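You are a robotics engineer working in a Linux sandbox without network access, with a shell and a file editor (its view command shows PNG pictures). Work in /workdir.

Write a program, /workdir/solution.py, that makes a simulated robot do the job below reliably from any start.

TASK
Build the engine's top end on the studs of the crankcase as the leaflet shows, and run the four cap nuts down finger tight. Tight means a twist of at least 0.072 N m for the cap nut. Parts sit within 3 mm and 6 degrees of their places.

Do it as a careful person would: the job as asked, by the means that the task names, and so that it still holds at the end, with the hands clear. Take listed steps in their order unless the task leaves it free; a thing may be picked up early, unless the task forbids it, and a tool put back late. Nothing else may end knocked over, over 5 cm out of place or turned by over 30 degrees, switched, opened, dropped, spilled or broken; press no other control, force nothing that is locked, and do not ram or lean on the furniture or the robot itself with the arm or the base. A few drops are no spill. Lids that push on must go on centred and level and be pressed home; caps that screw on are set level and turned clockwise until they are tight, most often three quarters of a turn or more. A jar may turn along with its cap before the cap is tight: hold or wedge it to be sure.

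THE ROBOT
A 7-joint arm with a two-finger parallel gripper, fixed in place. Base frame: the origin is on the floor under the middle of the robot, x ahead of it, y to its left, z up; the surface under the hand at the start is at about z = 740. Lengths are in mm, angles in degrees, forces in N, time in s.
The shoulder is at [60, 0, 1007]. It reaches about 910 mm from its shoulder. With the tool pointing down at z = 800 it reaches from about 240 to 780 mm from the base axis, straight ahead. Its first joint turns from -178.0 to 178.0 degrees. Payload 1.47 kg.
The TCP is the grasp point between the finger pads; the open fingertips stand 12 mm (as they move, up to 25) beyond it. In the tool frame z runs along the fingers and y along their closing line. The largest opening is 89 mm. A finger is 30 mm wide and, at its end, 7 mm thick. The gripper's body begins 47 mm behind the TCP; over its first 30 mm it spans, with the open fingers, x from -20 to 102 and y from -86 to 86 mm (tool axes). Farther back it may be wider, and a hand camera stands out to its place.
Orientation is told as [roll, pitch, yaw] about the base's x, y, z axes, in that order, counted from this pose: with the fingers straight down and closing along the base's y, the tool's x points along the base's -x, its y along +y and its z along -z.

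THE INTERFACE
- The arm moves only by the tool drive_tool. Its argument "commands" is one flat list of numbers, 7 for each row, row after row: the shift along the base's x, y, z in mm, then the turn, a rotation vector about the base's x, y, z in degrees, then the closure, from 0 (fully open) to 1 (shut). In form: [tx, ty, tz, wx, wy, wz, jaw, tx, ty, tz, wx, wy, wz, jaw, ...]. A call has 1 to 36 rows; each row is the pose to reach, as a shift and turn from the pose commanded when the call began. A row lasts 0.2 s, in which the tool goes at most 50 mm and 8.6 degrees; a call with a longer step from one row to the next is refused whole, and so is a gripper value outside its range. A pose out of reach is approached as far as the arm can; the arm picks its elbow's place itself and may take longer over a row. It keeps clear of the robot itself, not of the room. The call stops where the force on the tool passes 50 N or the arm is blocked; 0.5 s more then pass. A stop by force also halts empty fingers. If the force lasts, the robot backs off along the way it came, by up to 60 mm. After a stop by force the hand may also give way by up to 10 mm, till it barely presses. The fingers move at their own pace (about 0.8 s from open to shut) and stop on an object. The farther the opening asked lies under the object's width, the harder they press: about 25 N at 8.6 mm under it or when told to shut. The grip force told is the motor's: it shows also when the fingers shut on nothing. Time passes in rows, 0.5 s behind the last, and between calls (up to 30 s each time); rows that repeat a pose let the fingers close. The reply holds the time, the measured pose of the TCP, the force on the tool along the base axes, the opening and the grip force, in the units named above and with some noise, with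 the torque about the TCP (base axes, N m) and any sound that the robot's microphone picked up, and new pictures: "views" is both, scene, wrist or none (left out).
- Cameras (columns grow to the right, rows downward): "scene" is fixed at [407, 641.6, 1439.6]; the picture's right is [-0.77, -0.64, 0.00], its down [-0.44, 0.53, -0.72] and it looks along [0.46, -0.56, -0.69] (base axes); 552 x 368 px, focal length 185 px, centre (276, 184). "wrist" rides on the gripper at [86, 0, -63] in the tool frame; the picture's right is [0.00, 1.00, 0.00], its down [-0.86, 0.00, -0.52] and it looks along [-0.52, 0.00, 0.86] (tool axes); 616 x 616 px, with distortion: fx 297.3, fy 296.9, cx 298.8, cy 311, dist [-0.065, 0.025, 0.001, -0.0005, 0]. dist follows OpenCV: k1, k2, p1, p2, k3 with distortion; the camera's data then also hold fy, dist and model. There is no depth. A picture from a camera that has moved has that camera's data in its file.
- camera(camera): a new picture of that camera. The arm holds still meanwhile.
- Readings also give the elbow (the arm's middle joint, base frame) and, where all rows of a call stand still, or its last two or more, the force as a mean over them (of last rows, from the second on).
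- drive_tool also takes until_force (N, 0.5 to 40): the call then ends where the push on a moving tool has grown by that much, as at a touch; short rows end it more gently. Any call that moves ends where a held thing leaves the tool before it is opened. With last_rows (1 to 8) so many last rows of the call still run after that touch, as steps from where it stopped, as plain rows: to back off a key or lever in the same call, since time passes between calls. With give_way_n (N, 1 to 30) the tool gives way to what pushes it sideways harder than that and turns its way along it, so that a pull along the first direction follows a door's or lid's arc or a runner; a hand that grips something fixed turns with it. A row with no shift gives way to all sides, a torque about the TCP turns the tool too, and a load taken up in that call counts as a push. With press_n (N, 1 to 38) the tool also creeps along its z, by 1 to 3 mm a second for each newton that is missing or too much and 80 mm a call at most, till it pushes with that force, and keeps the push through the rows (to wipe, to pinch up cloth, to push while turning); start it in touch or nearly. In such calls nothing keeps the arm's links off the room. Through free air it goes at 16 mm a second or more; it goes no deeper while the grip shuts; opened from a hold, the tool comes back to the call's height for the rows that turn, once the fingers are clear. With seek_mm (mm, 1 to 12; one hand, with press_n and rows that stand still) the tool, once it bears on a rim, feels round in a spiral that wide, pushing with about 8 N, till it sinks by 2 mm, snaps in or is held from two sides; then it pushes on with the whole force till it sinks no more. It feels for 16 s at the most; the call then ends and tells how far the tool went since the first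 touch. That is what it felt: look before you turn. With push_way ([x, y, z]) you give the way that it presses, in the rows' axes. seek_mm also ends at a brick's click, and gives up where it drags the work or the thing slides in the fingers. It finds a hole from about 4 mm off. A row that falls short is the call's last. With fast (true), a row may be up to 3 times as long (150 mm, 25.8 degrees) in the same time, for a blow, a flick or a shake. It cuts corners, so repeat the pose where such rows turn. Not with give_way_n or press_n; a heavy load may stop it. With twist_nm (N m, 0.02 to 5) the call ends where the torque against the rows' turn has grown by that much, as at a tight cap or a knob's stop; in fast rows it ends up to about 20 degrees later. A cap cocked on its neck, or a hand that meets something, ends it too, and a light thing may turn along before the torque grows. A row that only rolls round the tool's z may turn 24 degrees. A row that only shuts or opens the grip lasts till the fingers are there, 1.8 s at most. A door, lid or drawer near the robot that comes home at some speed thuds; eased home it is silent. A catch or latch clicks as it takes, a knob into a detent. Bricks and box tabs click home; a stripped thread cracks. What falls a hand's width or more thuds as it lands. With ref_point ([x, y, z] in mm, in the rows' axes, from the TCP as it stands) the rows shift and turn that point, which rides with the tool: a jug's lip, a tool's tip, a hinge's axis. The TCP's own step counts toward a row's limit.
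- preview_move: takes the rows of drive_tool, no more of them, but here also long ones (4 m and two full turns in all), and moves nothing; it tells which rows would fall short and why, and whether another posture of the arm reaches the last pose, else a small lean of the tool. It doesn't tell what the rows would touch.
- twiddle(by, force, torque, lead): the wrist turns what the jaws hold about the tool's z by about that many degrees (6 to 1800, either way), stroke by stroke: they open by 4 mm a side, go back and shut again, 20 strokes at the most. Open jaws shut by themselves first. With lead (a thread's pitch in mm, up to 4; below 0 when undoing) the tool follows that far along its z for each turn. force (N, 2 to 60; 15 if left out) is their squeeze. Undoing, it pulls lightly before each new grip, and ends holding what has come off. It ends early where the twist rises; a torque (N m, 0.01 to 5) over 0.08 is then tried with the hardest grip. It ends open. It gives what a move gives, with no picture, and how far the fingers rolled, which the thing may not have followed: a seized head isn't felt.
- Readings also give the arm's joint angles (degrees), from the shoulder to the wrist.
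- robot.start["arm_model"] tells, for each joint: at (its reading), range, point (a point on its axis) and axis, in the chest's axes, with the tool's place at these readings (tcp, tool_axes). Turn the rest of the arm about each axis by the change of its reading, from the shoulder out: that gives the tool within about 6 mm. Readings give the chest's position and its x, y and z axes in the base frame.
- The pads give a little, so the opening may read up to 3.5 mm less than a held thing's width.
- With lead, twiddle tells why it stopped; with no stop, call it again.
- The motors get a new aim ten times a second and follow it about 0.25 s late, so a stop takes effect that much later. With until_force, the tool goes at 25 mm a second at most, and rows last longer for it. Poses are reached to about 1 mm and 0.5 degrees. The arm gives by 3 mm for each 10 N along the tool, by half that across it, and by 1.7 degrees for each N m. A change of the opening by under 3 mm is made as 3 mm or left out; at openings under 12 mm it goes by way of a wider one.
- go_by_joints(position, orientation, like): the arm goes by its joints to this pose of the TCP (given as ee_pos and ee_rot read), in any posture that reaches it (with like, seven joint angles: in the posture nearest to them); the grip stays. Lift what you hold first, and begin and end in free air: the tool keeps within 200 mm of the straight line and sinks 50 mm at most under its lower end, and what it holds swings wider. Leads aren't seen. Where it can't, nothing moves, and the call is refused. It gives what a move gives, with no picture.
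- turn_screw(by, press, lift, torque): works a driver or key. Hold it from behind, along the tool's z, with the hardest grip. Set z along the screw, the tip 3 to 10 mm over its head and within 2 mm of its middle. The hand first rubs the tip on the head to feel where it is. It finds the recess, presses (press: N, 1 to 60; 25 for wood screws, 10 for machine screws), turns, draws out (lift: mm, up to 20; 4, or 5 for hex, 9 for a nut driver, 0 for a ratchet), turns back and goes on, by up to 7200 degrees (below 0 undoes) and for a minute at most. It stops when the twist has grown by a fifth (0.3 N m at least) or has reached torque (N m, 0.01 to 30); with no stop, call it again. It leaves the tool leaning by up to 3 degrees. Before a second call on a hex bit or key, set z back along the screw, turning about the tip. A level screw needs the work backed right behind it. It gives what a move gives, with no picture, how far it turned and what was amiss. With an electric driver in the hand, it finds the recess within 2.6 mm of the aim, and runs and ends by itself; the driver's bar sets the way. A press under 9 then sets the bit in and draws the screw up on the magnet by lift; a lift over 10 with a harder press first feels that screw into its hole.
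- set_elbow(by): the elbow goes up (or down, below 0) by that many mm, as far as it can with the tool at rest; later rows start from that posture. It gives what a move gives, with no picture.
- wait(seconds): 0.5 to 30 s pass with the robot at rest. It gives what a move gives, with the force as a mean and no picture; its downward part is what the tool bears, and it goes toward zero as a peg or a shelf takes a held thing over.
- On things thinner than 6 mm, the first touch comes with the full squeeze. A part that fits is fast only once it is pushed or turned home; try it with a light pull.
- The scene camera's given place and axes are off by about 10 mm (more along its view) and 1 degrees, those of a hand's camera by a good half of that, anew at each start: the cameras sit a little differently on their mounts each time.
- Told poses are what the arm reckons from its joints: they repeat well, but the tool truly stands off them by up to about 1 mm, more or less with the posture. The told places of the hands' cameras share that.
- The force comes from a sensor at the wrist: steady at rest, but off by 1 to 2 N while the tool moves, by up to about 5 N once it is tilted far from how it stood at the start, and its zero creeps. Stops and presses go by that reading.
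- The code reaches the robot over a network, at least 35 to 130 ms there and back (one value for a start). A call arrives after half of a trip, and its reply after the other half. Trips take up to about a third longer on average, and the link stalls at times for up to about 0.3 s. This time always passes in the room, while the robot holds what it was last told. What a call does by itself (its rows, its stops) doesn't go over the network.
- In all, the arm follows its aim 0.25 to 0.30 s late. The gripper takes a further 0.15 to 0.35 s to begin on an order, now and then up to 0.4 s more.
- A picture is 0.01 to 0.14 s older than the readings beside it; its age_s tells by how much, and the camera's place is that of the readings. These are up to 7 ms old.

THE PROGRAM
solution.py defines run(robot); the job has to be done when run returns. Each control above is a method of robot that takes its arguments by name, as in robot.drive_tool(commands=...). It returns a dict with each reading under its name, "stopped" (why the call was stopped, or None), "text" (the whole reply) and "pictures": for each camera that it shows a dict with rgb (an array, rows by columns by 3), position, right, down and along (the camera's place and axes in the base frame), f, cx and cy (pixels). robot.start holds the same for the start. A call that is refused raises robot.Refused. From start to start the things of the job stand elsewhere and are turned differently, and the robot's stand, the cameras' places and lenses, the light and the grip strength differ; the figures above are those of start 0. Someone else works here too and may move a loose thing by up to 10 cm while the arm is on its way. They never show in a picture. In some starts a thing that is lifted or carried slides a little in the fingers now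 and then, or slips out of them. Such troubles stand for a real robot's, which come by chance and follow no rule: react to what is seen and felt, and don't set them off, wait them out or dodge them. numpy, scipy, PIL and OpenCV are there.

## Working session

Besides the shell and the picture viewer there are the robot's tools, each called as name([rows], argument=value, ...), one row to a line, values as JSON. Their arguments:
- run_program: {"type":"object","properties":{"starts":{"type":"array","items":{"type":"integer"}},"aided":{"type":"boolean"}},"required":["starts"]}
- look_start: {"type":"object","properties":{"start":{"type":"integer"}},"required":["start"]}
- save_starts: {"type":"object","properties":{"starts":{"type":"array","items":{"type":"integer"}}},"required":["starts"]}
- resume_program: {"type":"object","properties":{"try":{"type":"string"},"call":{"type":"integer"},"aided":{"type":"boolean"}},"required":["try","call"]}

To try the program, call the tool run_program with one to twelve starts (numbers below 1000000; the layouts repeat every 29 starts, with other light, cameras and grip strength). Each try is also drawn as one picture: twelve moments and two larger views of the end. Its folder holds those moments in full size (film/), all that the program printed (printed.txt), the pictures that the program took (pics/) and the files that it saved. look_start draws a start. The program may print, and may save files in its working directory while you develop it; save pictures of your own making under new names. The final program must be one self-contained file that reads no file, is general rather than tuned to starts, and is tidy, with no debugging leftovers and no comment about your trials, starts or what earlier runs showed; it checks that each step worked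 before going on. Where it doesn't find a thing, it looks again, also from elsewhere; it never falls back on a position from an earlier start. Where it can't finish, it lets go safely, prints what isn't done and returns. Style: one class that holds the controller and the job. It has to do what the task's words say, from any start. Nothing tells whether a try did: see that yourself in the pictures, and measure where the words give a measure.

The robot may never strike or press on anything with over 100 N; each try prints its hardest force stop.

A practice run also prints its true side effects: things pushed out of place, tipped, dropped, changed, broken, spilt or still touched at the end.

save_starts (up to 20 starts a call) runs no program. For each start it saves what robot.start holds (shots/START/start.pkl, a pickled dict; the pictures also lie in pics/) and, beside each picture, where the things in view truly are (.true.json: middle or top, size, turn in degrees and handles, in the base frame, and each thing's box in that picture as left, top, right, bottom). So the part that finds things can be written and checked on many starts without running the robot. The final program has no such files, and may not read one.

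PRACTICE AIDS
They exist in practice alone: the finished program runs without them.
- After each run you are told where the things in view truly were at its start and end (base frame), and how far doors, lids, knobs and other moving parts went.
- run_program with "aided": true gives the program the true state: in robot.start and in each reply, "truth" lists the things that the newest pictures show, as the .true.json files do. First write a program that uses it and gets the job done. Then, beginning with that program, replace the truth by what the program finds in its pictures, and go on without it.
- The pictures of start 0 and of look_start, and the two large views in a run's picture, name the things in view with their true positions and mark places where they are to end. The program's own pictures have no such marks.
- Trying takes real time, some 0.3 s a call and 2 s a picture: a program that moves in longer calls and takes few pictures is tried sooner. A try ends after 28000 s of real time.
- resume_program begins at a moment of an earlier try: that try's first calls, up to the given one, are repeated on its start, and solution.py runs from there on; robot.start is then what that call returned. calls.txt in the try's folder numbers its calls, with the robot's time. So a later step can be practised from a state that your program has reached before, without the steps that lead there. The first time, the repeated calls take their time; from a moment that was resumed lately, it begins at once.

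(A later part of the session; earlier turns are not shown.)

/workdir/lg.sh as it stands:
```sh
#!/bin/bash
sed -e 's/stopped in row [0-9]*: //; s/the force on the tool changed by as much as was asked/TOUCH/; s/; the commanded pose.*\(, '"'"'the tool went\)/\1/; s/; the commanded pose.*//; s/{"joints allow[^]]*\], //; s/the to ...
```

run_program(starts=[0], aided=true)

```text
start 0: the program ran to its end; ended at 277 s after 185 calls; force stops 1, the hardest at 50 N; side effects: none; picture: runs/031_start0/film.png
truly, at the start (base frame, mm): new cylinder barrel middle [326.0, -33.0, 778.0], turned -77.0 degrees; new cylinder head middle [500.0, -31.0, 766.0], turned -102.0 degrees; finned cam cover middle [627.0, -59.0, 752.0], turned -102.0 degrees; base gasket middle [302.0, 451.0, 753.0], turned -91.0 degrees; fire ring gasket middle [414.0, 450.0, 753.0], turned -91.0 degrees; cover gasket middle [526.0, 448.0, 753.0], turned -91.0 degrees; hollow dowel middle [635.0, 160.0, 748.0], turned -62.0 degrees; hollow dowel middle [591.0, 335.0, 748.0], turned -40.0 degrees; hollow dowel middle [613.0, 268.0, 748.0], turned 28.0 degrees; hollow dowel middle [267.0, 281.0, 748.0], turned 21.0 degrees; new camshaft middle [493.0, 78.0, 755.0], turned -14.0 degrees; cap nut middle [609.0, 471.0, 748.0], turned 132.0 degrees; cap nut middle [591.0, 211.0, 748.0], turned 117.0 degrees; cap nut middle [586.0, 77.0, 748.0], turned 155.0 degrees; spark plug box middle [365.0, -225.0, 750.0], turned -6.0 degrees; piston ring box middle [480.0, -225.0, 748.0], turned -86.0 degrees
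truly, at the end (base frame, mm): new cylinder barrel middle [326.0, -33.0, 778.0], turned -77.0 degrees; new cylinder head middle [500.0, -31.0, 766.0], turned -102.0 degrees; finned cam cover middle [627.0, -76.0, 752.0], turned -102.0 degrees; base gasket middle [302.0, 451.0, 753.0], turned -91.0 degrees; fire ring gasket middle [414.0, 450.0, 753.0], turned -91.0 degrees; cover gasket middle [526.0, 448.0, 753.0], turned -91.0 degrees; hollow dowel middle [593.0, 340.0, 745.0], turned -29.0 degrees; new camshaft middle [493.0, 78.0, 755.0], turned -14.0 degrees; cap nut middle [609.0, 471.0, 748.0], turned 132.0 degrees; cap nut middle [470.0, 316.0, 748.0], turned -78.0 degrees; gasket rest middle [414.0, 449.0, 746.0], turned -91.0 degrees; dowel block middle [330.0, 207.0, 749.0], turned -90.0 degrees; top end leaflet middle [807.0, -34.0, 873.0], turned -90.0 degrees
truly, parts that move: brown mailer left inner wall turns from 90 (shut) to 0 (open) degrees: 0 at the start, 0 to 0 on the way, 0 at the end; brown mailer left lid wing turns from 90 (shut) to 0 (open) degrees: 0 at the start, 0 to 0 on the way, 0 at the end; brown mailer left back ear turns from 90 (shut) to 0 (open) degrees: 0 at the start, 0 to 0 on the way, 0 at the end; brown mailer left wall top turns from 90 (shut) to 0 (open) degrees: 0 at the start, 0 to 0 on the way, 0 at the end
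```

```bash
cd /workdir; ./lg.sh runs/031_start0/log.txt | grep -v TOUCH | cut -c1-140
```

```text
False [-34.4 -64.3  16.7 -34.4 -77.   10.8] [-0.1 -0.1  0.3]
False [-34.8 -64.3  26.7 -34.8 -76.9  20.7] [-0.2 -0.8 -0.2]
False [-35.7 -64.2  36.8 -35.7 -76.8  30.8] [-0.  -0.5  0. ]
False [-35.3 -60.7  46.8 -35.3 -73.3  40.8] [ 0.1 -0.4 -0. ]
False [-35.  -60.7  50.  -35.  -73.4  44.1] [ 0.4 -4.2  2.3]
False [ -0.8 -70.2  21.1  -0.8 -82.9  15.1] [-0.3 -0.5  0.1]
[([267.0, 281.0, 748.0], 0)]
touch 0.3754991917985535 [-0.2 -0.2  0.1]
press [-0.5 -0.6  2.7]
  F [ 0.  -1.6  5.4] [-1.3 11.9  0.3]
  F [ 0.4 -1.7  5. ] [-3.8 23.   0.2]
  F [-0.9 -0.4  3.3] [-5.9 29.2  0.3]
[([263.0, 310.0, 748.0], 0)]
      #75 drive z816.5 F[-0.3, 0.0, -0.2] w0.0 the arm was blocked (hand on something outside)
[([635.0, 160.0, 748.0], 0), ([613.0, 268.0, 748.0], 0)]
      #78 drive z820.4 F[0.4, 0.3, 0.4] w0.0 the arm was blocked (hand on something outside)
touch 41.01485679056805 [-0.1  0.1  0.1]
press [-0.1 -0.1 -0. ]
  F [-0.2  0.1  0. ] [25.2  2.  38.3]
  F [-0.4 -0.1  0.3] [36.4 -1.8 39.2]
  F [ 0.   0.7 -0.1] [47.7 -5.6 39.5]
[([635.0, 160.0, 748.0], 0), ([613.0, 268.0, 748.0], 0)]
[([635.0, 160.0, 748.0], 0), ([591.0, 335.0, 748.0], 0), ([613.0, 268.0, 748.0], 0)]
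touch 1.3671101960942451 [-0.3  0.   0.7]
press [-0.2  0.6  3. ]
  F [-0.1  0.4  2.4] [ 5.8 10.3  0.5]
  F [-0.3  0.3  0.4] [11.4 20.7 -2. ]
  F [-0.3  0.   0.3] [16.5 30.1 -1.7]
[([635.0, 160.0, 748.0], 0), ([593.0, 340.0, 745.0], 90), ([613.0, 268.0, 748.0], 0)]
[([586.0, 77.0, 748.0], 0)]
touch 0.524867572708672 [-0.1  0.2  0.3]
press [-0.2  0.1  2.4]
  F [-2.   0.   4.8] [12.3  0.5  0.2]
  F [-1.5 -0.2  4. ] [22.9  0.1  0.3]
  F [-2.1  0.4  5.2] [34.3  1.   0.5]
[([591.0, 211.0, 748.0], 0), ([618.0, 77.0, 748.0], 0)]
      #123 drive z853.4 F[0.4, 0.4, 0.9] w0.0 the force on the tool passed its limit at 50 N (the readings are from after the stop)
[([591.0, 211.0, 748.0], 0)]
touch 51.052022651892116 [ 0.9 -0.1 -0.2]
press [0.8 0.2 0.6]
  F [-0.2  0.3  0.1] [ 8.7 -0.6 50.3]
  F [-0.3  0.3 -0.3] [17.3 -1.  50.3]
  F [-0.1  0.4  0.2] [25.4 -0.8 49.9]
[([591.0, 211.0, 748.0], 0)]
[([627.0, -59.0, 752.0], 0)]
touch 0.6822843008292239 [-0.3  0.2  0.8]
press [-2.1  0.3  4.2]
  F [-1.8  3.9  9.1] [ -1.8 -13.7   0.7]
  F [-0.3 -0.8  3.5] [ -3.8 -23.8   0.2]
  F [-0.5 -1.2  3.7] [ -4.9 -28.    0.6]
[([627.0, -76.0, 752.0], 0)]
```

```bash
cd /workdir && ls && wc -l src/*.py dev/*.py && cat mk.sh
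```

```text
__pycache__
base_dev.py
cal0.npy
cal0.py
dev
last.sh
lg.sh
lib.py
m2.py
m3.py
meas.py
mk.sh
mont.py
off.py
par.sh
pics
runs
shots
solution.py
src
start0
t1.py
v
vis_dev.py
   172 src/00_head.py
   125 src/05_parts.py
    27 src/10_init.py
   112 src/20_motion.py
   112 src/30_camera.py
    90 src/40_edges.py
    72 src/45_relief.py
   233 src/50_finding.py
    97 src/55_travel.py
   133 src/57_looking.py
   231 src/60_grasps.py
   134 src/70_handling.py
   104 src/80_job.py
    21 dev/arm.py
     7 dev/e1.py
    74 dev/log.py
    38 dev/probe.py
     5 dev/restore.py
    48 dev/survey.py
    78 dev/x.py
  1913 total
#!/bin/bash
cd /workdir; cat src/[0-9]*.py > lib.py; cp lib.py solution.py
for f in "$@"; do cat dev/$f >> solution.py; done
python3 -m py_compile solution.py
```

```bash
cd /workdir && cat src/00_head.py src/05_parts.py src/10_init.py src/20_motion.py
```

```text
"""Builds an engine's top end on the studs of its crankcase.

Lengths are in mm and angles in degrees. A pose is a 4 x 4 matrix. A part's frame
has its origin on the cylinder's axis in its top face, x away from the chain
tunnel and z up; the engine's frame is the same, on the crankcase's deck.
"""
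import contextlib
import functools
import heapq
import itertools
import re

import cv2
import numpy as np
from scipy import fft
from scipy.optimize import least_squares
from scipy.spatial.transform import Rotation

UP = np.array([0.0, 0.0, 1.0])
TOOL_DOWN = np.diag([-1.0, 1.0, -1.0])
ON_ITS_SIDE = np.array([[0.0, 0.0, 1.0], [0.0, 1.0, 0.0], [-1.0, 0.0, 0.0]])
FULL_OPEN = 88.8
CAMERA_PITCH = 31.2


class Mishap(Exception):
    """A step didn't go as planned; it may be tried again."""


class Record:
    """A bundle of named values that equals only itself."""

    def __init__(self, **values):
        self.__dict__.update(values)


def unit(v):
    v = np.asarray(v, float)
    return v / np.maximum(np.linalg.norm(v, axis=-1, keepdims=True), 1e-9)


def spin(vector):
    """Rotation matrix of a rotation vector."""
    return cv2.Rodrigues(np.radians(np.asarray(vector, float)))[0]


def turn_of(matrix):
    """Rotation vector of a rotation matrix."""
    return Rotation.from_matrix(matrix[:3, :3]).as_rotvec(degrees=True)


def pose(position=(0, 0, 0), rotation=None):
    result = np.eye(4)
    result[:3, 3] = position
    if rotation is not None:
        result[:3, :3] = rotation
    return result


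def flat(x, y, z, yaw=0.0):
    return pose((x, y, z), spin((0, 0, yaw)))


def inverse(frame):
    return pose(-frame[:3, :3].T @ frame[:3, 3], frame[:3, :3].T)


def carry(frame, points):
    return np.asarray(points, float) @ frame[:3, :3].T + frame[:3, 3]


def shifted(frame, shift):
    return pose(frame[:3, 3] + shift, frame[:3, :3])


def gap(a, b):
    """Distance and angle between two poses."""
    return np.linalg.norm(b[:3, 3] - a[:3, 3]), np.linalg.norm(turn_of(b @ inverse(a)))


def blend(a, b, part):
    return pose(a[:3, 3] + part * (b[:3, 3] - a[:3, 3]), spin(part * turn_of(b @ inverse(a))) @ a[:3, :3])


def heading(vector):
    return np.degrees(np.arctan2(vector[1], vector[0]))


def bearing(angle):
    return np.array([np.cos(np.radians(angle)), np.sin(np.radians(angle)), 0.0])


def wrap(angle):
    return (angle + 180.0) % 360.0 - 180.0


def angle_between(a, b):
    return np.degrees(np.arccos(np.clip(unit(a) @ unit(b), -1, 1)))


def attitude(side, lean=0.0, roll=0.0):
    """Tool axes with the camera toward the heading `side` and the hand leaning that way."""
    return spin((0, 0, side + 180)) @ spin((0, -lean, 0)) @ spin((roll, 0, 0)) @ TOOL_DOWN


def tip_reach(width):
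    """How far the fingertips stand beyond the TCP; they move on an arc."""
    swing = 35.5 - (FULL_OPEN - width) / 2
    return np.sqrt(55.0 ** 2 - swing ** 2) - 30.0


def first(entry):
    return entry[0]


def climb(rate, values, moves, steps):
    """Raises rate(values) by trying each move at each step size; returns the rate and the values."""
    best = rate(values)
    for step in steps:
        for move in itertools.chain(*zip(moves, -moves)):
            while (score := rate(values + step * move)) > best:
                values, best = values + step * move, score
    return best, values


def disc(radius):
    x, y = np.mgrid[-int(radius):int(radius) + 1, -int(radius):int(radius) + 1]
    return (np.hypot(x, y) <= radius + 0.25).astype(np.uint8)


def peaks(score, radius, least):
    """Indices of the local maxima above a level, the highest first."""
    score = score.astype(np.float32)
    tops = np.argwhere((score > least) & (score >= cv2.dilate(score, disc(radius))))
    return [tuple(top) for top in tops[np.argsort(-score[tuple(tops.T)])]]


def corners(low, high):
    return np.array(list(itertools.product(*zip(low, high))), float)


def hand_pieces(width):
    """The hand as hexahedra in the tool frame: four corners at each of two levels."""
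    def prism(x0, y0, z0, x1, y1, z1):
        return np.array([[x, y, z] for xs, ys, z in ((x0, y0, z0), (x1, y1, z1))
                         for x in xs for y in ys], float)

    tip, half = tip_reach(width), width / 2
    finger = [prism((-15, 15), (half, half + 7), tip, (-15, 15), (half, half + 7), tip - 15),
              prism((-16, 16), (half, half + 10), tip - 15, (-16, 16), (half, half + 11), tip - 38),
              prism((-16, 16), (half + 2, half + 20), tip - 38, (-16, 16), (half + 2, half + 30), tip - 55),
              prism((-8, 8), (half + 5, half + 36), tip - 55, (-8, 8), (25, half + 42), tip - 80)]
    body = [prism((-20, 29), (-49, 49), -47, (-38, 38), (-45, 45), -150),
            prism((-58, -20), (-17, 17), -77, (-58, -20), (-17, 17), -116),
            prism((80, 100), (-20, 20), -52, (72, 110), (-20, 20), -75),
            prism((60, 110), (-20, 20), -75, (30, 90), (-20, 20), -115)]
    return finger + [piece * (1, -1, 1) for piece in finger] + body


@functools.cache
def hand_points(width):
    """Points on the fingers and on the rest of the hand, close enough that no stud fits between them."""
    def skin(piece, spacing):
        piece = piece.reshape(2, 2, 2, 3)
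        counts = [int(np.linalg.norm(np.diff(piece, axis=axis), axis=-1).max() / spacing) + 2 for axis in range(3)]
        a, b, c = (np.linspace((1, 0), (0, 1), count) for count in counts)
        outer = np.pad(np.zeros(np.subtract(counts, 2), bool), 1, constant_values=True)
        return np.einsum("ai,bj,ck,ijkn->abcn", a, b, c, piece)[outer]

    pieces = hand_pieces(width)
    return np.vstack([skin(piece, 4.5) for piece in pieces[:8]]), np.vstack([skin(piece, 7) for piece in pieces[8:]])


def stroke(vertices, z=0.0):
    """Points and tangents along a line of (x, y) vertices."""
    vertices = np.c_[vertices, np.full(len(vertices), z)]
    pieces = []
    for start, end in zip(vertices, vertices[1:]):
        count = int(np.linalg.norm(end - start) / 2.5) + 1
        parts = (np.arange(count)[:, None] + 0.5) / count
        pieces.append(np.c_[start + parts * (end - start), np.tile(unit(end - start), (count, 1))])
    return np.vstack(pieces)


def ring(x, y, radius, z=0.0):
    angles = np.linspace(0, 2 * np.pi, int(2 * radius) + 12, endpoint=False)
    cos, sin, zero = np.cos(angles), np.sin(angles), np.zeros_like(angles)
    return np.c_[x + radius * cos, y + radius * sin, z + zero, -sin, cos, zero]


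def both_sides(vertices, z=0.0):
    return [stroke(np.multiply(vertices, (1, side)), z) for side in (1, -1)]


def window(left, right, half):
    return both_sides([(left, 0), (left, half - 2), (left + 2, half), (right - 2, half), (right, half - 2), (right, 0)])


def box(left, right, half, top=0.0, y=0.0, depth=0.0):
    return corners((left, y - half, top - depth), (right, y + half, top))


def flat_part(name, height, lines, solids, tint=None):
    """A part known by the lines of its top face. A solid is a convex outline followed by its openings."""
    return Record(name=name, height=height, lines=np.vstack(lines), solids=solids, tint=tint, profile=None, least=0.5)


def turned_part(name, least, profile, rims):
    """A part known by its (z, radius) profile and the rims that show; its origin is on its axis."""
    profile = np.array(profile, float)
    cloud = np.vstack([ring(0, 0, radius, z) for z, radius in profile])[:, :3]
    return Record(name=name, height=profile[-1, 0], lines=np.vstack([ring(0, 0, radius, z) for z, radius in rims]),
                  solids=[[cloud]], tint=None, profile=profile, least=least)


def gasket(name, height, openings, lines, tint):
    outlines = [np.vstack(outline)[:, :3] for outline in [RIM] + openings]
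    return flat_part(name, height, RIM + WIDE_HOLES + sum(openings, lines), [outlines], tint)


DECK, PISTON_TOP, STUD_TIP = 100.0, 39.0, 153.5
STUDS = np.array([(28.0, 27.0), (-28.0, -27.0), (28.0, -27.0), (-28.0, 27.0)])
RIM = both_sides([(-63.1, 0), (-62.1, 23.8), (-58.2, 27.2), (-50.5, 28.1), (-43.4, 31), (-34.4, 36.3), (-15, 37.1),
                  (15, 37.1), (34.5, 35.9), (37.3, 32.4), (38.3, 0)])
TUNNEL = window(-55.7, -42.2, 20.6)
WIDE_HOLES = [ring(x, y, 5.1) for x, y in STUDS]
HOLES = [ring(x, y, 3.5) for x, y in STUDS]
BOSSES = [ring(x, y, 8.0) for x, y in STUDS]
RAILS = (-135, -89, -23, 23, 89, 135)

BASE_GASKET = gasket("base gasket", 1.0, [TUNNEL, [ring(0, 0, 28.2)]], [], (-0.35, 0.3))
FIRE_GASKET = gasket("fire ring gasket", 1.5, [TUNNEL, [ring(0, 0, 25.2)]], [ring(0, 0, 28.5)], (0.07, 0.05))
COVER_GASKET = gasket("cover gasket", 1.0, [window(-55.7, 28, 18.6)], [], (0.72, 0.75))
BARREL = flat_part("barrel", 76.0, RIM + TUNNEL + WIDE_HOLES[:2] + HOLES[2:] + [ring(0, 0, 25.0)],
                   [[box(-63, 47.5, 46, depth=76)]])
HEAD = flat_part("head", 52.0,
                 RIM + HOLES + both_sides([(-56, 0), (-56, 16.7), (-54, 18.7), (-38, 18.7), (-38, 13)])
                 + both_sides([(-28, 13), (-28, 18.7), (16, 18.7), (16, 13)]) + both_sides([(27.7, 0), (27.7, 16)]),
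                 [[box(-63, 47.5, 46, depth=52), box(-27, 15, 18.7)], [box(-27, 15, 18.7, -19.5)]])
COVER = flat_part("cover", 25.0,
                  [boss[np.abs(boss[:, 1]) > 22] for boss in BOSSES] + HOLES
                  + both_sides([(-58.4, 0), (-58.4, 21.5), (-35, 21.5)]) + both_sides([(-21, 21.5), (21, 21.5)])
                  + both_sides([(31.5, 0), (31.5, 19)]),
                  [[box(-63, 38, 37, -21, depth=4)], [box(-59, 32, 22)]] + [[boss[:, :3]] for boss in BOSSES])
BLOCK = flat_part("block", 12.0,
                  both_sides([(-145, 0), (-145, 42), (145, 42), (145, 0)])
                  + [ring(x, 20, 5.1) for x in (-128, -88, -48, -8)],
                  [[box(-145, 145, 42)]] + [[box(x - 5, x + 5, 3.5, 7, y)] for x in (62, 116) for y in (-11, 11)])
RACK = flat_part("rack", 12.0,
                 [stroke([(side * 52, y - 4), (side * 66, y - 4), (side * 66, y + 4), (side * 52, y + 4)])
                  for y in RAILS for side in (-1, 1)]
                 + [stroke([(x, -130), (x, 130)], -6) for x in (-64, -54, 54, 64)],
                 [[box(-66, 66, 4, 0, y)] for y in RAILS] + [[box(x - 5, x + 5, 139, -5)] for x in (-59, 59)])
CRANKCASE = flat_part("crankcase", DECK, RIM + TUNNEL + [ring(0, 0, 25.0, PISTON_TOP)],
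                      [[box(-98, 88, 72, 8 - DECK)], [box(-66, 54, 66, 36 - DECK)], [box(-68, 52, 55, -14)],
                       [box(-92, 72, 38, -14)], [box(-64, 39, 38)], [ring(0, 0, 25, PISTON_TOP)[:, :3]]]
                      + [[ring(x, y, 8, 14 - DECK)[:, :3]] for x in (-86, 76) for y in (-60, 60)]
                      + [[ring(x, y, 3, STUD_TIP)[:, :3]] for x, y in STUDS])
DOWEL = turned_part("dowel", 0.35, [(0, 5), (16, 5)], [(0, 5), (16, 5), (16, 3.4), (0, 3.4)])
NUT = turned_part("cap nut", 0.5, [(0, 7.7), (1.5, 7.7), (1.5, 6.5), (9.5, 6.5), (9.5, 6), (10.5, 6), (12.8, 5.55),
                              (14.7, 4.25), (16, 2.3), (16.5, 0.3)], [(0, 7.7), (1.5, 7.7), (9.5, 6.5)])
CAMSHAFT = turned_part("camshaft", 0.35, [(-39, 15.5), (-34, 15.5), (-34, 7), (-23, 7), (-23, 13), (-15, 13), (-15, 7),
                                    (-5, 7), (-5, 10), (5, 10), (5, 7), (13, 7), (13, 10), (23, 10), (23, 7), (31, 7),
                                    (31, 13), (39, 13)],
                       [(-39, 15.5), (-34, 15.5), (-23, 13), (-15, 13), (-5, 10), (5, 10), (13, 10), (23, 10),
                        (31, 13), (39, 13)])
GASKETS, CASTINGS = (BASE_GASKET, FIRE_GASKET, COVER_GASKET), (BARREL, HEAD, COVER)
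STACK = ([(DOWEL, pose((*stud, -8))) for stud in STUDS[:2]]
         + [(BASE_GASKET, pose((0, 0, 1))), (BARREL, pose((0, 0, 65)))]
         + [(DOWEL, pose((*stud, 57))) for stud in STUDS[:2]]
         + [(FIRE_GASKET, pose((0, 0, 66.5))), (HEAD, pose((0, 0, 118.5))),
            (CAMSHAFT, pose((-14.3, 0, 118), ON_ITS_SIDE)), (COVER_GASKET, pose((0, 0, 119.5))),
            (COVER, pose((0, 0, 144.5)))]
         + [(NUT, pose((*stud, 144.5))) for stud in STUDS])
NUT_LYING = 98.0
RESTS = {NUT: {0: 0, 10: 0.3, 20: 1, 30: 2.5, NUT_LYING: 7, 80: 8, 120: 8},
         DOWEL: {0: 0, 10: 1, 18: 3, 90: 7}, CAMSHAFT: {90: 0}}
LEAFLET_LEAN, LEAFLET_HEIGHT = 26.0, 270.0
MARGINS = (1, 3, 6, 10, 16, 24)
BOWL = np.vstack([ring(0, 0, np.sin(angle), -np.cos(angle))[:, :3] for angle in np.radians([10, 30, 50, 70, 90])])
FOREARM = np.array([(0, -8), (0, 28), (0, 62), (45, 20), (45, 60), (90, 15), (90, 55), (135, 30), (180, 8), (225, 0), (270, 0)])
JOINT_RESERVE = np.array([(10, 10), (10, 10), (10, 10), (18, 8), (15, 15), (10, 10), (18, 18)])
TALLEST, CRUISE, CEILING = 85.0, 310.0, 440.0
HOVER, DOWEL_FALL = 22.0, 26.0
NUT_TWIST, NUT_TRAVEL = 0.12, 6.0
AREA = np.array([560, 460])


@functools.cache
def bulk(part):
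    """Points all over a part's outside, or over the box that holds it."""
    cloud = np.vstack([solid[0] for solid in part.solids])
    if part.profile is not None:
        return cloud
    low, high = cloud.min(0), cloud.max(0)
    xs, ys = (np.linspace(a, b, int((b - a) / 12) + 2) for a, b in zip(low[:2], high))
    return np.array(list(itertools.product(xs, ys, (-part.height, 0))))


class TopEndBuilder:
    """The controller and the job."""

    def __init__(self, robot):
        self.robot = robot
        start = robot.start
        self.read(start)
        self.jaw = 0.0
        self.aim = self.tool
        model = start["arm_model"]
        chest = np.array(start["chest position"])
        self.arm = Record(at=np.array(model["at"]), limits=np.array(model["range"]),
                          points=np.array(model["point"]) + chest, axes=unit(model["axis"]),
                          tool=self.tool.copy())
        self.shoulder = self.arm.points[0]
        self.mount = self.told_axes = None
        self.bench = 740.0
        self.area = self.engine = self.ground = self.bench_top = None
        self.overviews = []
        self.things = []
        self.built = []
        self.held = None
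        self.failed = []
        self.vacant = []
        self.scans = 0

    # ------------------------------------------------------------------ kinematics

    def forward(self, joints):
        """The tool's pose, and each joint's point and axis."""
        rotation, shift, points, axes = np.eye(3), np.zeros(3), [], []
        for point, axis, angle in zip(self.arm.points, self.arm.axes, joints - self.arm.at):
            points.append(rotation @ point + shift)
            axes.append(rotation @ axis)
            rotation = rotation @ spin(axis * angle)
            shift = points[-1] - rotation @ point
        return pose(shift, rotation) @ self.arm.tool, np.array(points), np.array(axes)

    def solve(self, goal, seed=None):
        """Elbow-up joint angles for a tool pose, or None."""
        wrist = carry(goal, (0, 0, -247)) - self.shoulder
        if np.linalg.norm(wrist) > 722:
            return None
        if seed is None:
            azimuth = heading(wrist)
            seed = [azimuth, 10, 0, 100, 0, 80, wrap(azimuth - heading(goal[:3, 1]) - 90)]
        joints = np.array(seed, float)
        ease = np.array([1, 1, 0.05, 1, 1, 1, 1])
        for _ in range(25):
            tool, points, axes = self.forward(joints)
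            error = np.r_[(goal[:3, 3] - tool[:3, 3]) / 300, np.radians(turn_of(goal @ inverse(tool)))]
            if np.abs(error).max() < 1e-3:
                break
            jacobian = np.vstack([np.cross(axes, tool[:3, 3] - points).T / 300, axes.T]) * ease
            step = ease * (jacobian.T @ np.linalg.solve(jacobian @ jacobian.T + 2e-4 * np.eye(6), error))
            joints += np.degrees(step * min(1.0, 0.5 / np.abs(step).max()))
        else:
            return None
        return joints

    def posture(self, goal, seed=None, spare=1.0):
        """Joint angles for a pose that keep so much of the usual reserve from their limits, or None."""
        joints = self.solve(goal, seed)
        if joints is None:
            return None
        low, high = (self.arm.limits + spare * JOINT_RESERVE * (1, -1)).T
        return joints if np.all((low < joints) & (joints < high)) and joints[5] > 12 * spare else None

    # ------------------------------------------------------------------ moving

    def read(self, reply):
        rotation = Rotation.from_euler("xyz", reply["ee_rot"], degrees=True).as_matrix()
        self.tool = pose(reply["ee_pos"], rotation @ TOOL_DOWN)
        self.joints = np.array(reply["joint angles"], float)
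        self.force = np.array(reply.get("mean force", reply["wrist_force"]), float)
        self.width = reply["gripper_width"]
        self.reply = reply
        return reply

    def call(self, control, **arguments):
        try:
            return self.read(getattr(self.robot, control)(**arguments))
        except self.robot.Refused as refusal:
            self.aim = self.tool
            raise Mishap(f"a move was refused: {refusal}") from None

    def drive(self, rows, **options):
        return self.call("drive_tool", commands=[float(value) for row in rows for value in (*row, self.jaw)], **options)

    def pause(self, rows=1, **options):
        return self.drive(np.zeros((rows, 6)), **options)

    def swing(self, goal, joints):
        angles = Rotation.from_matrix(goal[:3, :3] @ TOOL_DOWN).as_euler("xyz", degrees=True)
        reply = self.call("go_by_joints", position=goal[:3, 3].tolist(), orientation=angles.tolist(), like=joints.tolist())
        self.aim = self.tool if reply["stopped"] else goal
        self.check_hold()

    def follow(self, path, **options):
        """Drives through poses, one to a row; False if it stopped or fell short."""
        for start in range(0, len(path), 22):
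            poses = path[start:start + 22]
            rows = [np.r_[goal[:3, 3] - self.aim[:3, 3], turn_of(goal @ inverse(self.aim))] for goal in poses]
            stopped = self.drive(rows, **options)["stopped"]
            arrived = not stopped and np.all(np.less(gap(self.tool, poses[-1]), (6, 3)))
            self.aim = poses[-1] if arrived else self.tool
            self.check_hold()
            if not arrived:
                return False
        return True

    def glide(self, goal, pace=30.0, **options):
        """A straight move of `pace` mm a row at the most."""
        length, angle = gap(self.aim, goal)
        count = int(max(length / pace, angle / min(7.5, pace / 3))) + 1
        return self.follow([blend(self.aim, goal, part / count) for part in range(1, count + 1)], **options)

    def settle(self, goal, pace=30.0):
        """A straight move through free air, corrected for what the arm gives under its load."""
        for _ in range(4):
            if not self.glide(goal, pace):
                return False
            length, angle = gap(self.tool, goal)
            if length < 0.6 and angle < 0.35:
                break
            self.aim = blend(self.aim, self.tool, 1.0 if length > 1.3 else 0.5)
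        return length < 2

    def set_width(self, width):
        self.jaw = float(np.clip(1 - width / FULL_OPEN, 0, 1))
        self.pause()
        self.pause(2)

    def check_hold(self):
        if self.held and (self.width < self.held.least or "left" in (self.reply["stopped"] or "")):
            name, self.held = self.held.thing.part.name, None
            raise Mishap(f"the {name} has left the fingers")
```

```bash
cd /workdir && cat src/30_camera.py src/40_edges.py src/45_relief.py
```

```text
    # ------------------------------------------------------------------ the hand camera

    def snap(self):
        """A picture from the hand, at rest."""
        picture = self.pause(views="wrist")["pictures"]["wrist"]
        told = np.array([picture["right"], picture["down"], picture["along"]]).T
        told = Rotation.from_matrix(told).as_matrix()
        if self.mount is None:
            self.mount = pose(told.T @ (picture["position"] - self.tool[:3, 3]))
            self.told_axes = self.tool[:3, :3].T @ told
        lens = np.array([[picture["f"], 0, picture["cx"]], [0, picture["fy"], picture["cy"]], [0, 0, 1]])
        view = Record(rgb=np.ascontiguousarray(picture["rgb"]), lens=lens, dist=np.array(picture["dist"], float),
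                      told=pose(self.tool[:3, 3], told), tool=self.tool.copy(), width=self.width)
        return self.develop(view)

    def develop(self, view):
        """Sets the camera's true pose, the colours as log ratios (red to green, green to blue), and the
        mask of what the hand doesn't hide."""
        view.eye = view.told @ self.mount
        view.soft = cv2.GaussianBlur(np.sqrt(view.rgb.astype(np.float32) + 4), (0, 0), 0.7)
        view.light = 2 * np.log(view.soft.mean(-1))
        view.tint = -np.diff(np.log(view.soft ** 2), axis=-1)
        view.brass = np.clip((view.tint[..., 1] - np.maximum(np.abs(view.tint[..., 0]), 0.2) - 0.15) / 0.2, 0, 1)
        view.clear = np.ones(view.rgb.shape[:2], np.uint8)
        weights = np.linspace(0, 1, 6)[:, None, None, None]
        for piece in hand_pieces(view.width)[:9]:
            points = (weights * piece[:, None] + (1 - weights) * piece[None]).reshape(-1, 3)
            local = carry(inverse(view.eye) @ view.tool, points)
            ahead = np.hypot(local[:, 0], local[:, 1]) < 2.2 * local[:, 2]
            if ahead.sum() > 2:
                pixels = self.project(view, carry(view.tool, points[ahead]))
                cv2.fillConvexPoly(view.clear, cv2.convexHull(np.round(pixels).astype(np.int32)), 0)
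        view.clear[[0, -1]] = view.clear[:, [0, -1]] = 0
        view.clear = cv2.erode(view.clear, np.ones((5, 5), np.uint8))
        return view

    @staticmethod
    def project(view, points):
        local = carry(inverse(view.eye), points)
        depth = np.maximum(local[..., 2], 0.3 * np.hypot(local[..., 0], local[..., 1]) + 1e-6)
        x, y = local[..., 0] / depth, local[..., 1] / depth
        k1, k2, p1, p2, k3 = view.dist
        r = x * x + y * y
        gain = 1 + r * (k1 + r * (k2 + r * k3))
        u = x * gain + 2 * p1 * x * y + p2 * (r + 2 * x * x)
        v = y * gain + 2 * p2 * x * y + p1 * (r + 2 * y * y)
        return np.stack([u * view.lens[0, 0] + view.lens[0, 2], v * view.lens[1, 1] + view.lens[1, 2]], -1)

    @staticmethod
    def sight_lines(view, pixels):
        """Directions in the camera's frame, with a depth of one."""
        pixels = np.asarray(pixels, float).reshape(-1, 1, 2)
        plane = cv2.undistortPointsIter(pixels, view.lens, view.dist, None, None, (3, 20, 1e-8))[:, 0]
        return np.c_[plane, np.ones(len(plane))]

    @staticmethod
    def sample(image, pixels, mode=cv2.INTER_LINEAR):
        flat_pixels = np.asarray(pixels, np.float32).reshape(-1, 2)
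        count = len(flat_pixels)
        padded = np.resize(flat_pixels, (count // 512 + 1, 512, 2))
        values = cv2.remap(image, padded, None, mode)
        return values.reshape(-1, *image.shape[2:])[:count].reshape(*np.shape(pixels)[:-1], *image.shape[2:])

    @staticmethod
    def lattice(frame, half_x, half_y, step):
        """Points of a level grid round a frame's origin: rows along y, columns along x."""
        x, y = np.meshgrid(np.arange(-half_x, half_x + step / 2, step), np.arange(-half_y, half_y + step / 2, step))
        return carry(frame, np.stack([x, y, np.zeros_like(x)], -1))

    def rectify(self, view, points, layer="rgb"):
        """A layer of the picture at the points, and where it shows them."""
        pixels = self.project(view, points)
        return self.sample(getattr(view, layer), pixels), self.sample(view.clear, pixels, cv2.INTER_NEAREST) > 0

    def calibrate(self, views):
        """Finds how the camera truly sits on the hand from features that the pictures share."""
        sift, matcher = cv2.SIFT_create(1500, contrastThreshold=0.015, enable_precise_upscale=True), cv2.BFMatcher()
        features = []
        for view in views:
            mask = cv2.erode(view.clear, np.ones((51, 51), np.uint8))
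            spots, marks = sift.detectAndCompute(cv2.cvtColor(view.rgb, cv2.COLOR_RGB2GRAY), mask)
            features.append((self.sight_lines(view, [spot.pt for spot in spots]), marks))
        pairs, lines = [], []
        for i, j in itertools.combinations(range(len(views)), 2):
            for best, second in matcher.knnMatch(features[i][1], features[j][1], k=2):
                if best.distance < 0.7 * second.distance:
                    pairs.append((i, j))
                    lines.append((features[i][0][best.queryIdx], features[j][0][best.trainIdx]))
        pairs, lines = np.array(pairs), unit(lines)
        told, mount = np.array([view.told for view in views]), self.mount

        def misses(change, chosen):
            eyes = (told @ mount @ pose(change[:3], spin(change[3:])))[pairs[chosen]]
            rays = np.einsum("nkij,nkj->nki", eyes[..., :3, :3], lines[chosen])
            base = eyes[:, 1, :3, 3] - eyes[:, 0, :3, 3]
            normals = np.cross(base[:, None], rays)
            return 300 * np.sum(rays[:, 0] * normals[:, 1], -1) / np.sqrt(np.sum(normals ** 2, (1, 2)) + 1e-6)

        change = np.zeros(6)
        for gate, scale in ((30, 4), (6, 1), (2, 0.4)):
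            chosen = np.abs(misses(change, slice(None))) < gate
            change = least_squares(misses, change, args=(chosen,), loss="cauchy", f_scale=scale).x
        self.mount = mount @ pose(change[:3], spin(change[3:]))
        for view in views:
            self.develop(view)
        return np.sum(np.abs(misses(change, slice(None))) < 1)

    def camera_pose(self, eye, side, tilt):
        """The tool pose that puts the camera at `eye`, looking away from `side`, `tilt` off the vertical."""
        rotation = attitude(side, tilt - CAMERA_PITCH)
        return pose(eye - rotation @ self.told_axes @ self.mount[:3, 3], rotation)

    # ------------------------------------------------------------------ fitting outlines to pictures

    def nearest_edges(self, view, points, tangents, reach):
        """For each outline point: the edge's pixel across the outline, its normal and its weight."""
        pixels = self.project(view, points)
        along = unit(self.project(view, points + 0.5 * tangents) - pixels)
        normals = along[:, ::-1] * (1, -1)
        offsets = np.arange(-reach - 1, reach + 1.1, 0.5)
        probes = pixels[:, None] + offsets[:, None] * normals[:, None]
        profile = sum(self.sample(view.soft, probes + side * along[:, None]) for side in (-1, 0, 1)) / 3
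        slope = np.linalg.norm(profile[:, 2:] - profile[:, :-2], axis=-1)
        before, here, after = slope[:, :-2], slope[:, 1:-1], slope[:, 2:]
        peaks = np.where((here >= before) & (here > after), here, 0)
        best = np.argmax(peaks * np.exp(-(offsets[2:-2] / reach) ** 2), 1)
        before, here, after, peak = (a[np.arange(len(best)), best] for a in (before, here, after, peaks))
        found = offsets[2:-2][best] + 0.25 * (after - before) / np.maximum(2 * here - before - after, 1e-6) * (peak > 0)
        visible = self.sample(view.clear, probes[:, [0, -1]], cv2.INTER_NEAREST).all(1)
        weights = visible * peak ** 2 / (peak ** 2 + 0.15 ** 2)
        return pixels + found[:, None] * normals, normals, weights, visible

    def fit(self, views, outline, slack, reaches):
        """Adjusts values, from zero, until outline(values, view) lies on the pictures' edges.

        `slack` tells how far each value may be off. Returns the values and the
        share of the visible outline that lies on an edge.
        """
        slack = np.array(slack, float)
        values, share = np.zeros(len(slack)), 0.0
        for reach in reaches:
            rows, misses, weights, shown = [], [], [], 0
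            for view in views:
                points, tangents = outline(values, view)
                targets, normals, weight, visible = self.nearest_edges(view, points, tangents, reach)
                pixels = self.project(view, points)
                rows.append(np.stack([np.sum((self.project(view, outline(values + step, view)[0]) - pixels) * normals, 1)
                                      for step in 0.01 * np.diag(slack)], 1) / 0.01)
                misses.append(np.sum((targets - pixels) * normals, 1))
                weights.append(weight)
                shown += visible.sum()
            rows, misses, weights = np.vstack(rows), np.concatenate(misses), np.concatenate(weights)
            change = np.zeros(len(values))
            for scale in np.array([1, 0.6, 0.4, 0.25, 0.25, 0.25]) * reach:
                trust = weights / (1 + ((misses - rows @ change) / scale) ** 2) ** 2
                normal = rows.T @ (rows * trust[:, None]) + np.eye(len(values))
                change = np.linalg.solve(normal, rows.T @ (trust * misses) - values / slack)
            values = values + change * slack
            share = np.sum(weights * (np.abs(misses - rows @ change) < 1)) / max(shown, 20)
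        return values, share

    @staticmethod
    def lines_of(part, eye):
        """Points and tangents of the lines that a part shows to an eye, all in the part's frame."""
        if part.profile is None:
            return part.lines
        lines = [part.lines]
        for (z0, r0), (z1, r1) in zip(part.profile, part.profile[1:]):
            if z1 > z0:
                count = int((z1 - z0) / 1.2) + 1
                parts = (np.arange(count) + 0.5) / count
                z, radius, slope = z0 + parts * (z1 - z0), r0 + parts * (r1 - r0), (r1 - r0) / (z1 - z0)
                cosine = (radius + slope * (eye[2] - z)) / np.hypot(eye[0], eye[1])
                z, radius, cosine = (a[np.abs(cosine) < 1] for a in (z, radius, cosine))
                for side in (-1, 1):
                    angle = np.arctan2(eye[1], eye[0]) + side * np.arccos(cosine)
                    points = np.c_[radius * np.cos(angle), radius * np.sin(angle), z]
                    normals = np.c_[np.cos(angle), np.sin(angle), np.full(len(z), -slope)]
                    lines.append(np.c_[points, unit(np.cross(normals, eye - points))])
        lines = np.vstack(lines)
        probes = lines[:, None, :3] + np.arange(1.0, 30, 1.5)[:, None] * unit(eye - lines[:, :3])[:, None]
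        inside = np.hypot(probes[..., 0], probes[..., 1]) + 0.1 < np.interp(probes[..., 2], *part.profile.T, 0, 0)
        return lines[~inside.any(1)]

    def fit_part(self, views, part, guess, slack, reaches=(8, 5, 3, 2, 2), axes=None):
        """The part's pose near a guess, and the share of its outline that the pictures bear out.

        `slack` holds three shifts and three turns along `axes`, the base's if none are given.
        """
        axes = np.eye(3) if axes is None else axes[:3, :3]
        lines = {id(view): self.lines_of(part, carry(inverse(guess), view.eye[:3, 3])) for view in views}

        def placed(values):
            return pose(guess[:3, 3] + axes @ values[:3], spin(axes @ values[3:]) @ guess[:3, :3])

        def outline(values, view):
            frame, own = placed(values), lines[id(view)]
            return carry(frame, own[:, :3]), own[:, 3:] @ frame[:3, :3].T

        values, share = self.fit(views, outline, slack, reaches)
        return placed(values), share

    # ------------------------------------------------------------------ the relief of the bench

    def cells(self, points):
        """Column and row in the relief, which has a cell for each square millimetre."""
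        return carry(inverse(self.area), points)[..., :2] + AREA

    def lookup(self, relief, points):
        cells = np.clip(np.round(self.cells(points)).astype(int), 0, 2 * AREA)
        return relief[cells[..., 1], cells[..., 0]]

    def relief(self, without=()):
        """The height of whatever stands at each place."""
        heights = self.ground.copy()
        for thing in self.things:
            if thing in without:
                continue
            for solid in thing.part.solids:
                clouds = [carry(thing.pose, cloud) for cloud in solid]
                outlines = [cv2.convexHull(np.round(16 * self.cells(cloud)).astype(np.int32)) for cloud in clouds]
                left, low, width, height = np.array(cv2.boundingRect(outlines[0])) // 16 + (0, 0, 2, 2)
                patch = heights[max(low, 0):max(low + height, 0), max(left, 0):max(left + width, 0)]
                if patch.size:
                    outlines = [outline - 16 * np.int32([max(left, 0), max(low, 0)]) for outline in outlines]
                    top = cv2.fillPoly(np.zeros_like(patch), outlines, clouds[0][:, 2].max(), shift=4)
                    np.maximum(patch, top, out=patch)
        return heights

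    def in_sight(self, relief, eye, points):
        """Whether nothing in the relief stands between the eye and each point."""
        rays = points[..., None, :] + np.arange(12, 200, 8.0)[:, None] * unit(eye - points)[..., None, :]
        return np.all(self.lookup(relief, rays) < rays[..., 2], -1)

    def chart_clutter(self, views):
        """Enters all that is neither bare bench nor a known thing: the leaflets, far off, and low clutter."""
        grid = self.lattice(self.area, *AREA, 4)
        bare = np.zeros(grid.shape[:2], np.uint8)
        for view in views:
            tint, seen = self.rectify(view, grid, "tint")
            bare += seen & (tint[..., 0] < 0.5 * tint[..., 1] - 0.13)
        bare = cv2.morphologyEx((bare > 1).astype(np.uint8), cv2.MORPH_OPEN, disc(1))
        wide = cv2.morphologyEx(bare, cv2.MORPH_OPEN, disc(3))
        top = cv2.fillConvexPoly(np.zeros_like(bare), cv2.convexHull(cv2.findNonZero(wide)), 1)
        self.ground[:] = self.bench
        known = cv2.dilate((self.lookup(self.relief(), grid) > self.bench).astype(np.uint8), disc(3))
        clutter = cv2.morphologyEx(top * (1 - bare) * (1 - known), cv2.MORPH_OPEN, disc(2))
        far = cv2.morphologyEx((1 - bare) * (1 - known), cv2.MORPH_OPEN, disc(8))
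        far[:(AREA[1] + 150) // 4] = 0
        slope = np.cumsum(np.maximum.accumulate(far, 0), 0) * 4 / np.tan(np.radians(LEAFLET_LEAN))
        heights = np.maximum(22.0 * clutter, np.minimum(slope, LEAFLET_HEIGHT))
        self.ground[:] = self.bench + cv2.resize(heights, self.ground.shape[::-1], interpolation=cv2.INTER_NEAREST)
        self.bench_top = cv2.resize(top, self.ground.shape[::-1], interpolation=cv2.INTER_NEAREST)

    def chart(self, without=()):
        """The relief, widened by each of the margins."""
        layers = [self.relief(without)]
        for growth in np.diff(MARGINS, prepend=0):
            layers.append(cv2.dilate(layers[-1], disc(growth)))
        return layers[1:]

    def leeway(self, chart, tool, width, level, joints=None, load=None):
        """How far the hand could sink before it comes too near to anything; wider margins at a higher level."""
        fingers, body = hand_points(round(width))
        groups = [(carry(tool, fingers), level, 0.5), (carry(tool, body), level + 1, MARGINS[level + 1])]
        if load is not None:
            groups.append((carry(tool, load), level + 1, 0.0))
        if joints is not None:
            _, points, axes = self.forward(joints)
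            hub = carry(tool, [(0, 0, z) for z in (-175, -210, -245, -280)])
            balls = np.vstack([hub, (hub[1] + points[5]) / 2, points[5] - FOREARM @ axes[4:6]])
            groups.append(((balls[:, None] + 42 * BOWL).reshape(-1, 3), max(level + 1, 2), 6.0))
        return min(np.min(points[:, 2] - self.lookup(chart[layer], points)) - under for points, layer, under in groups)
```

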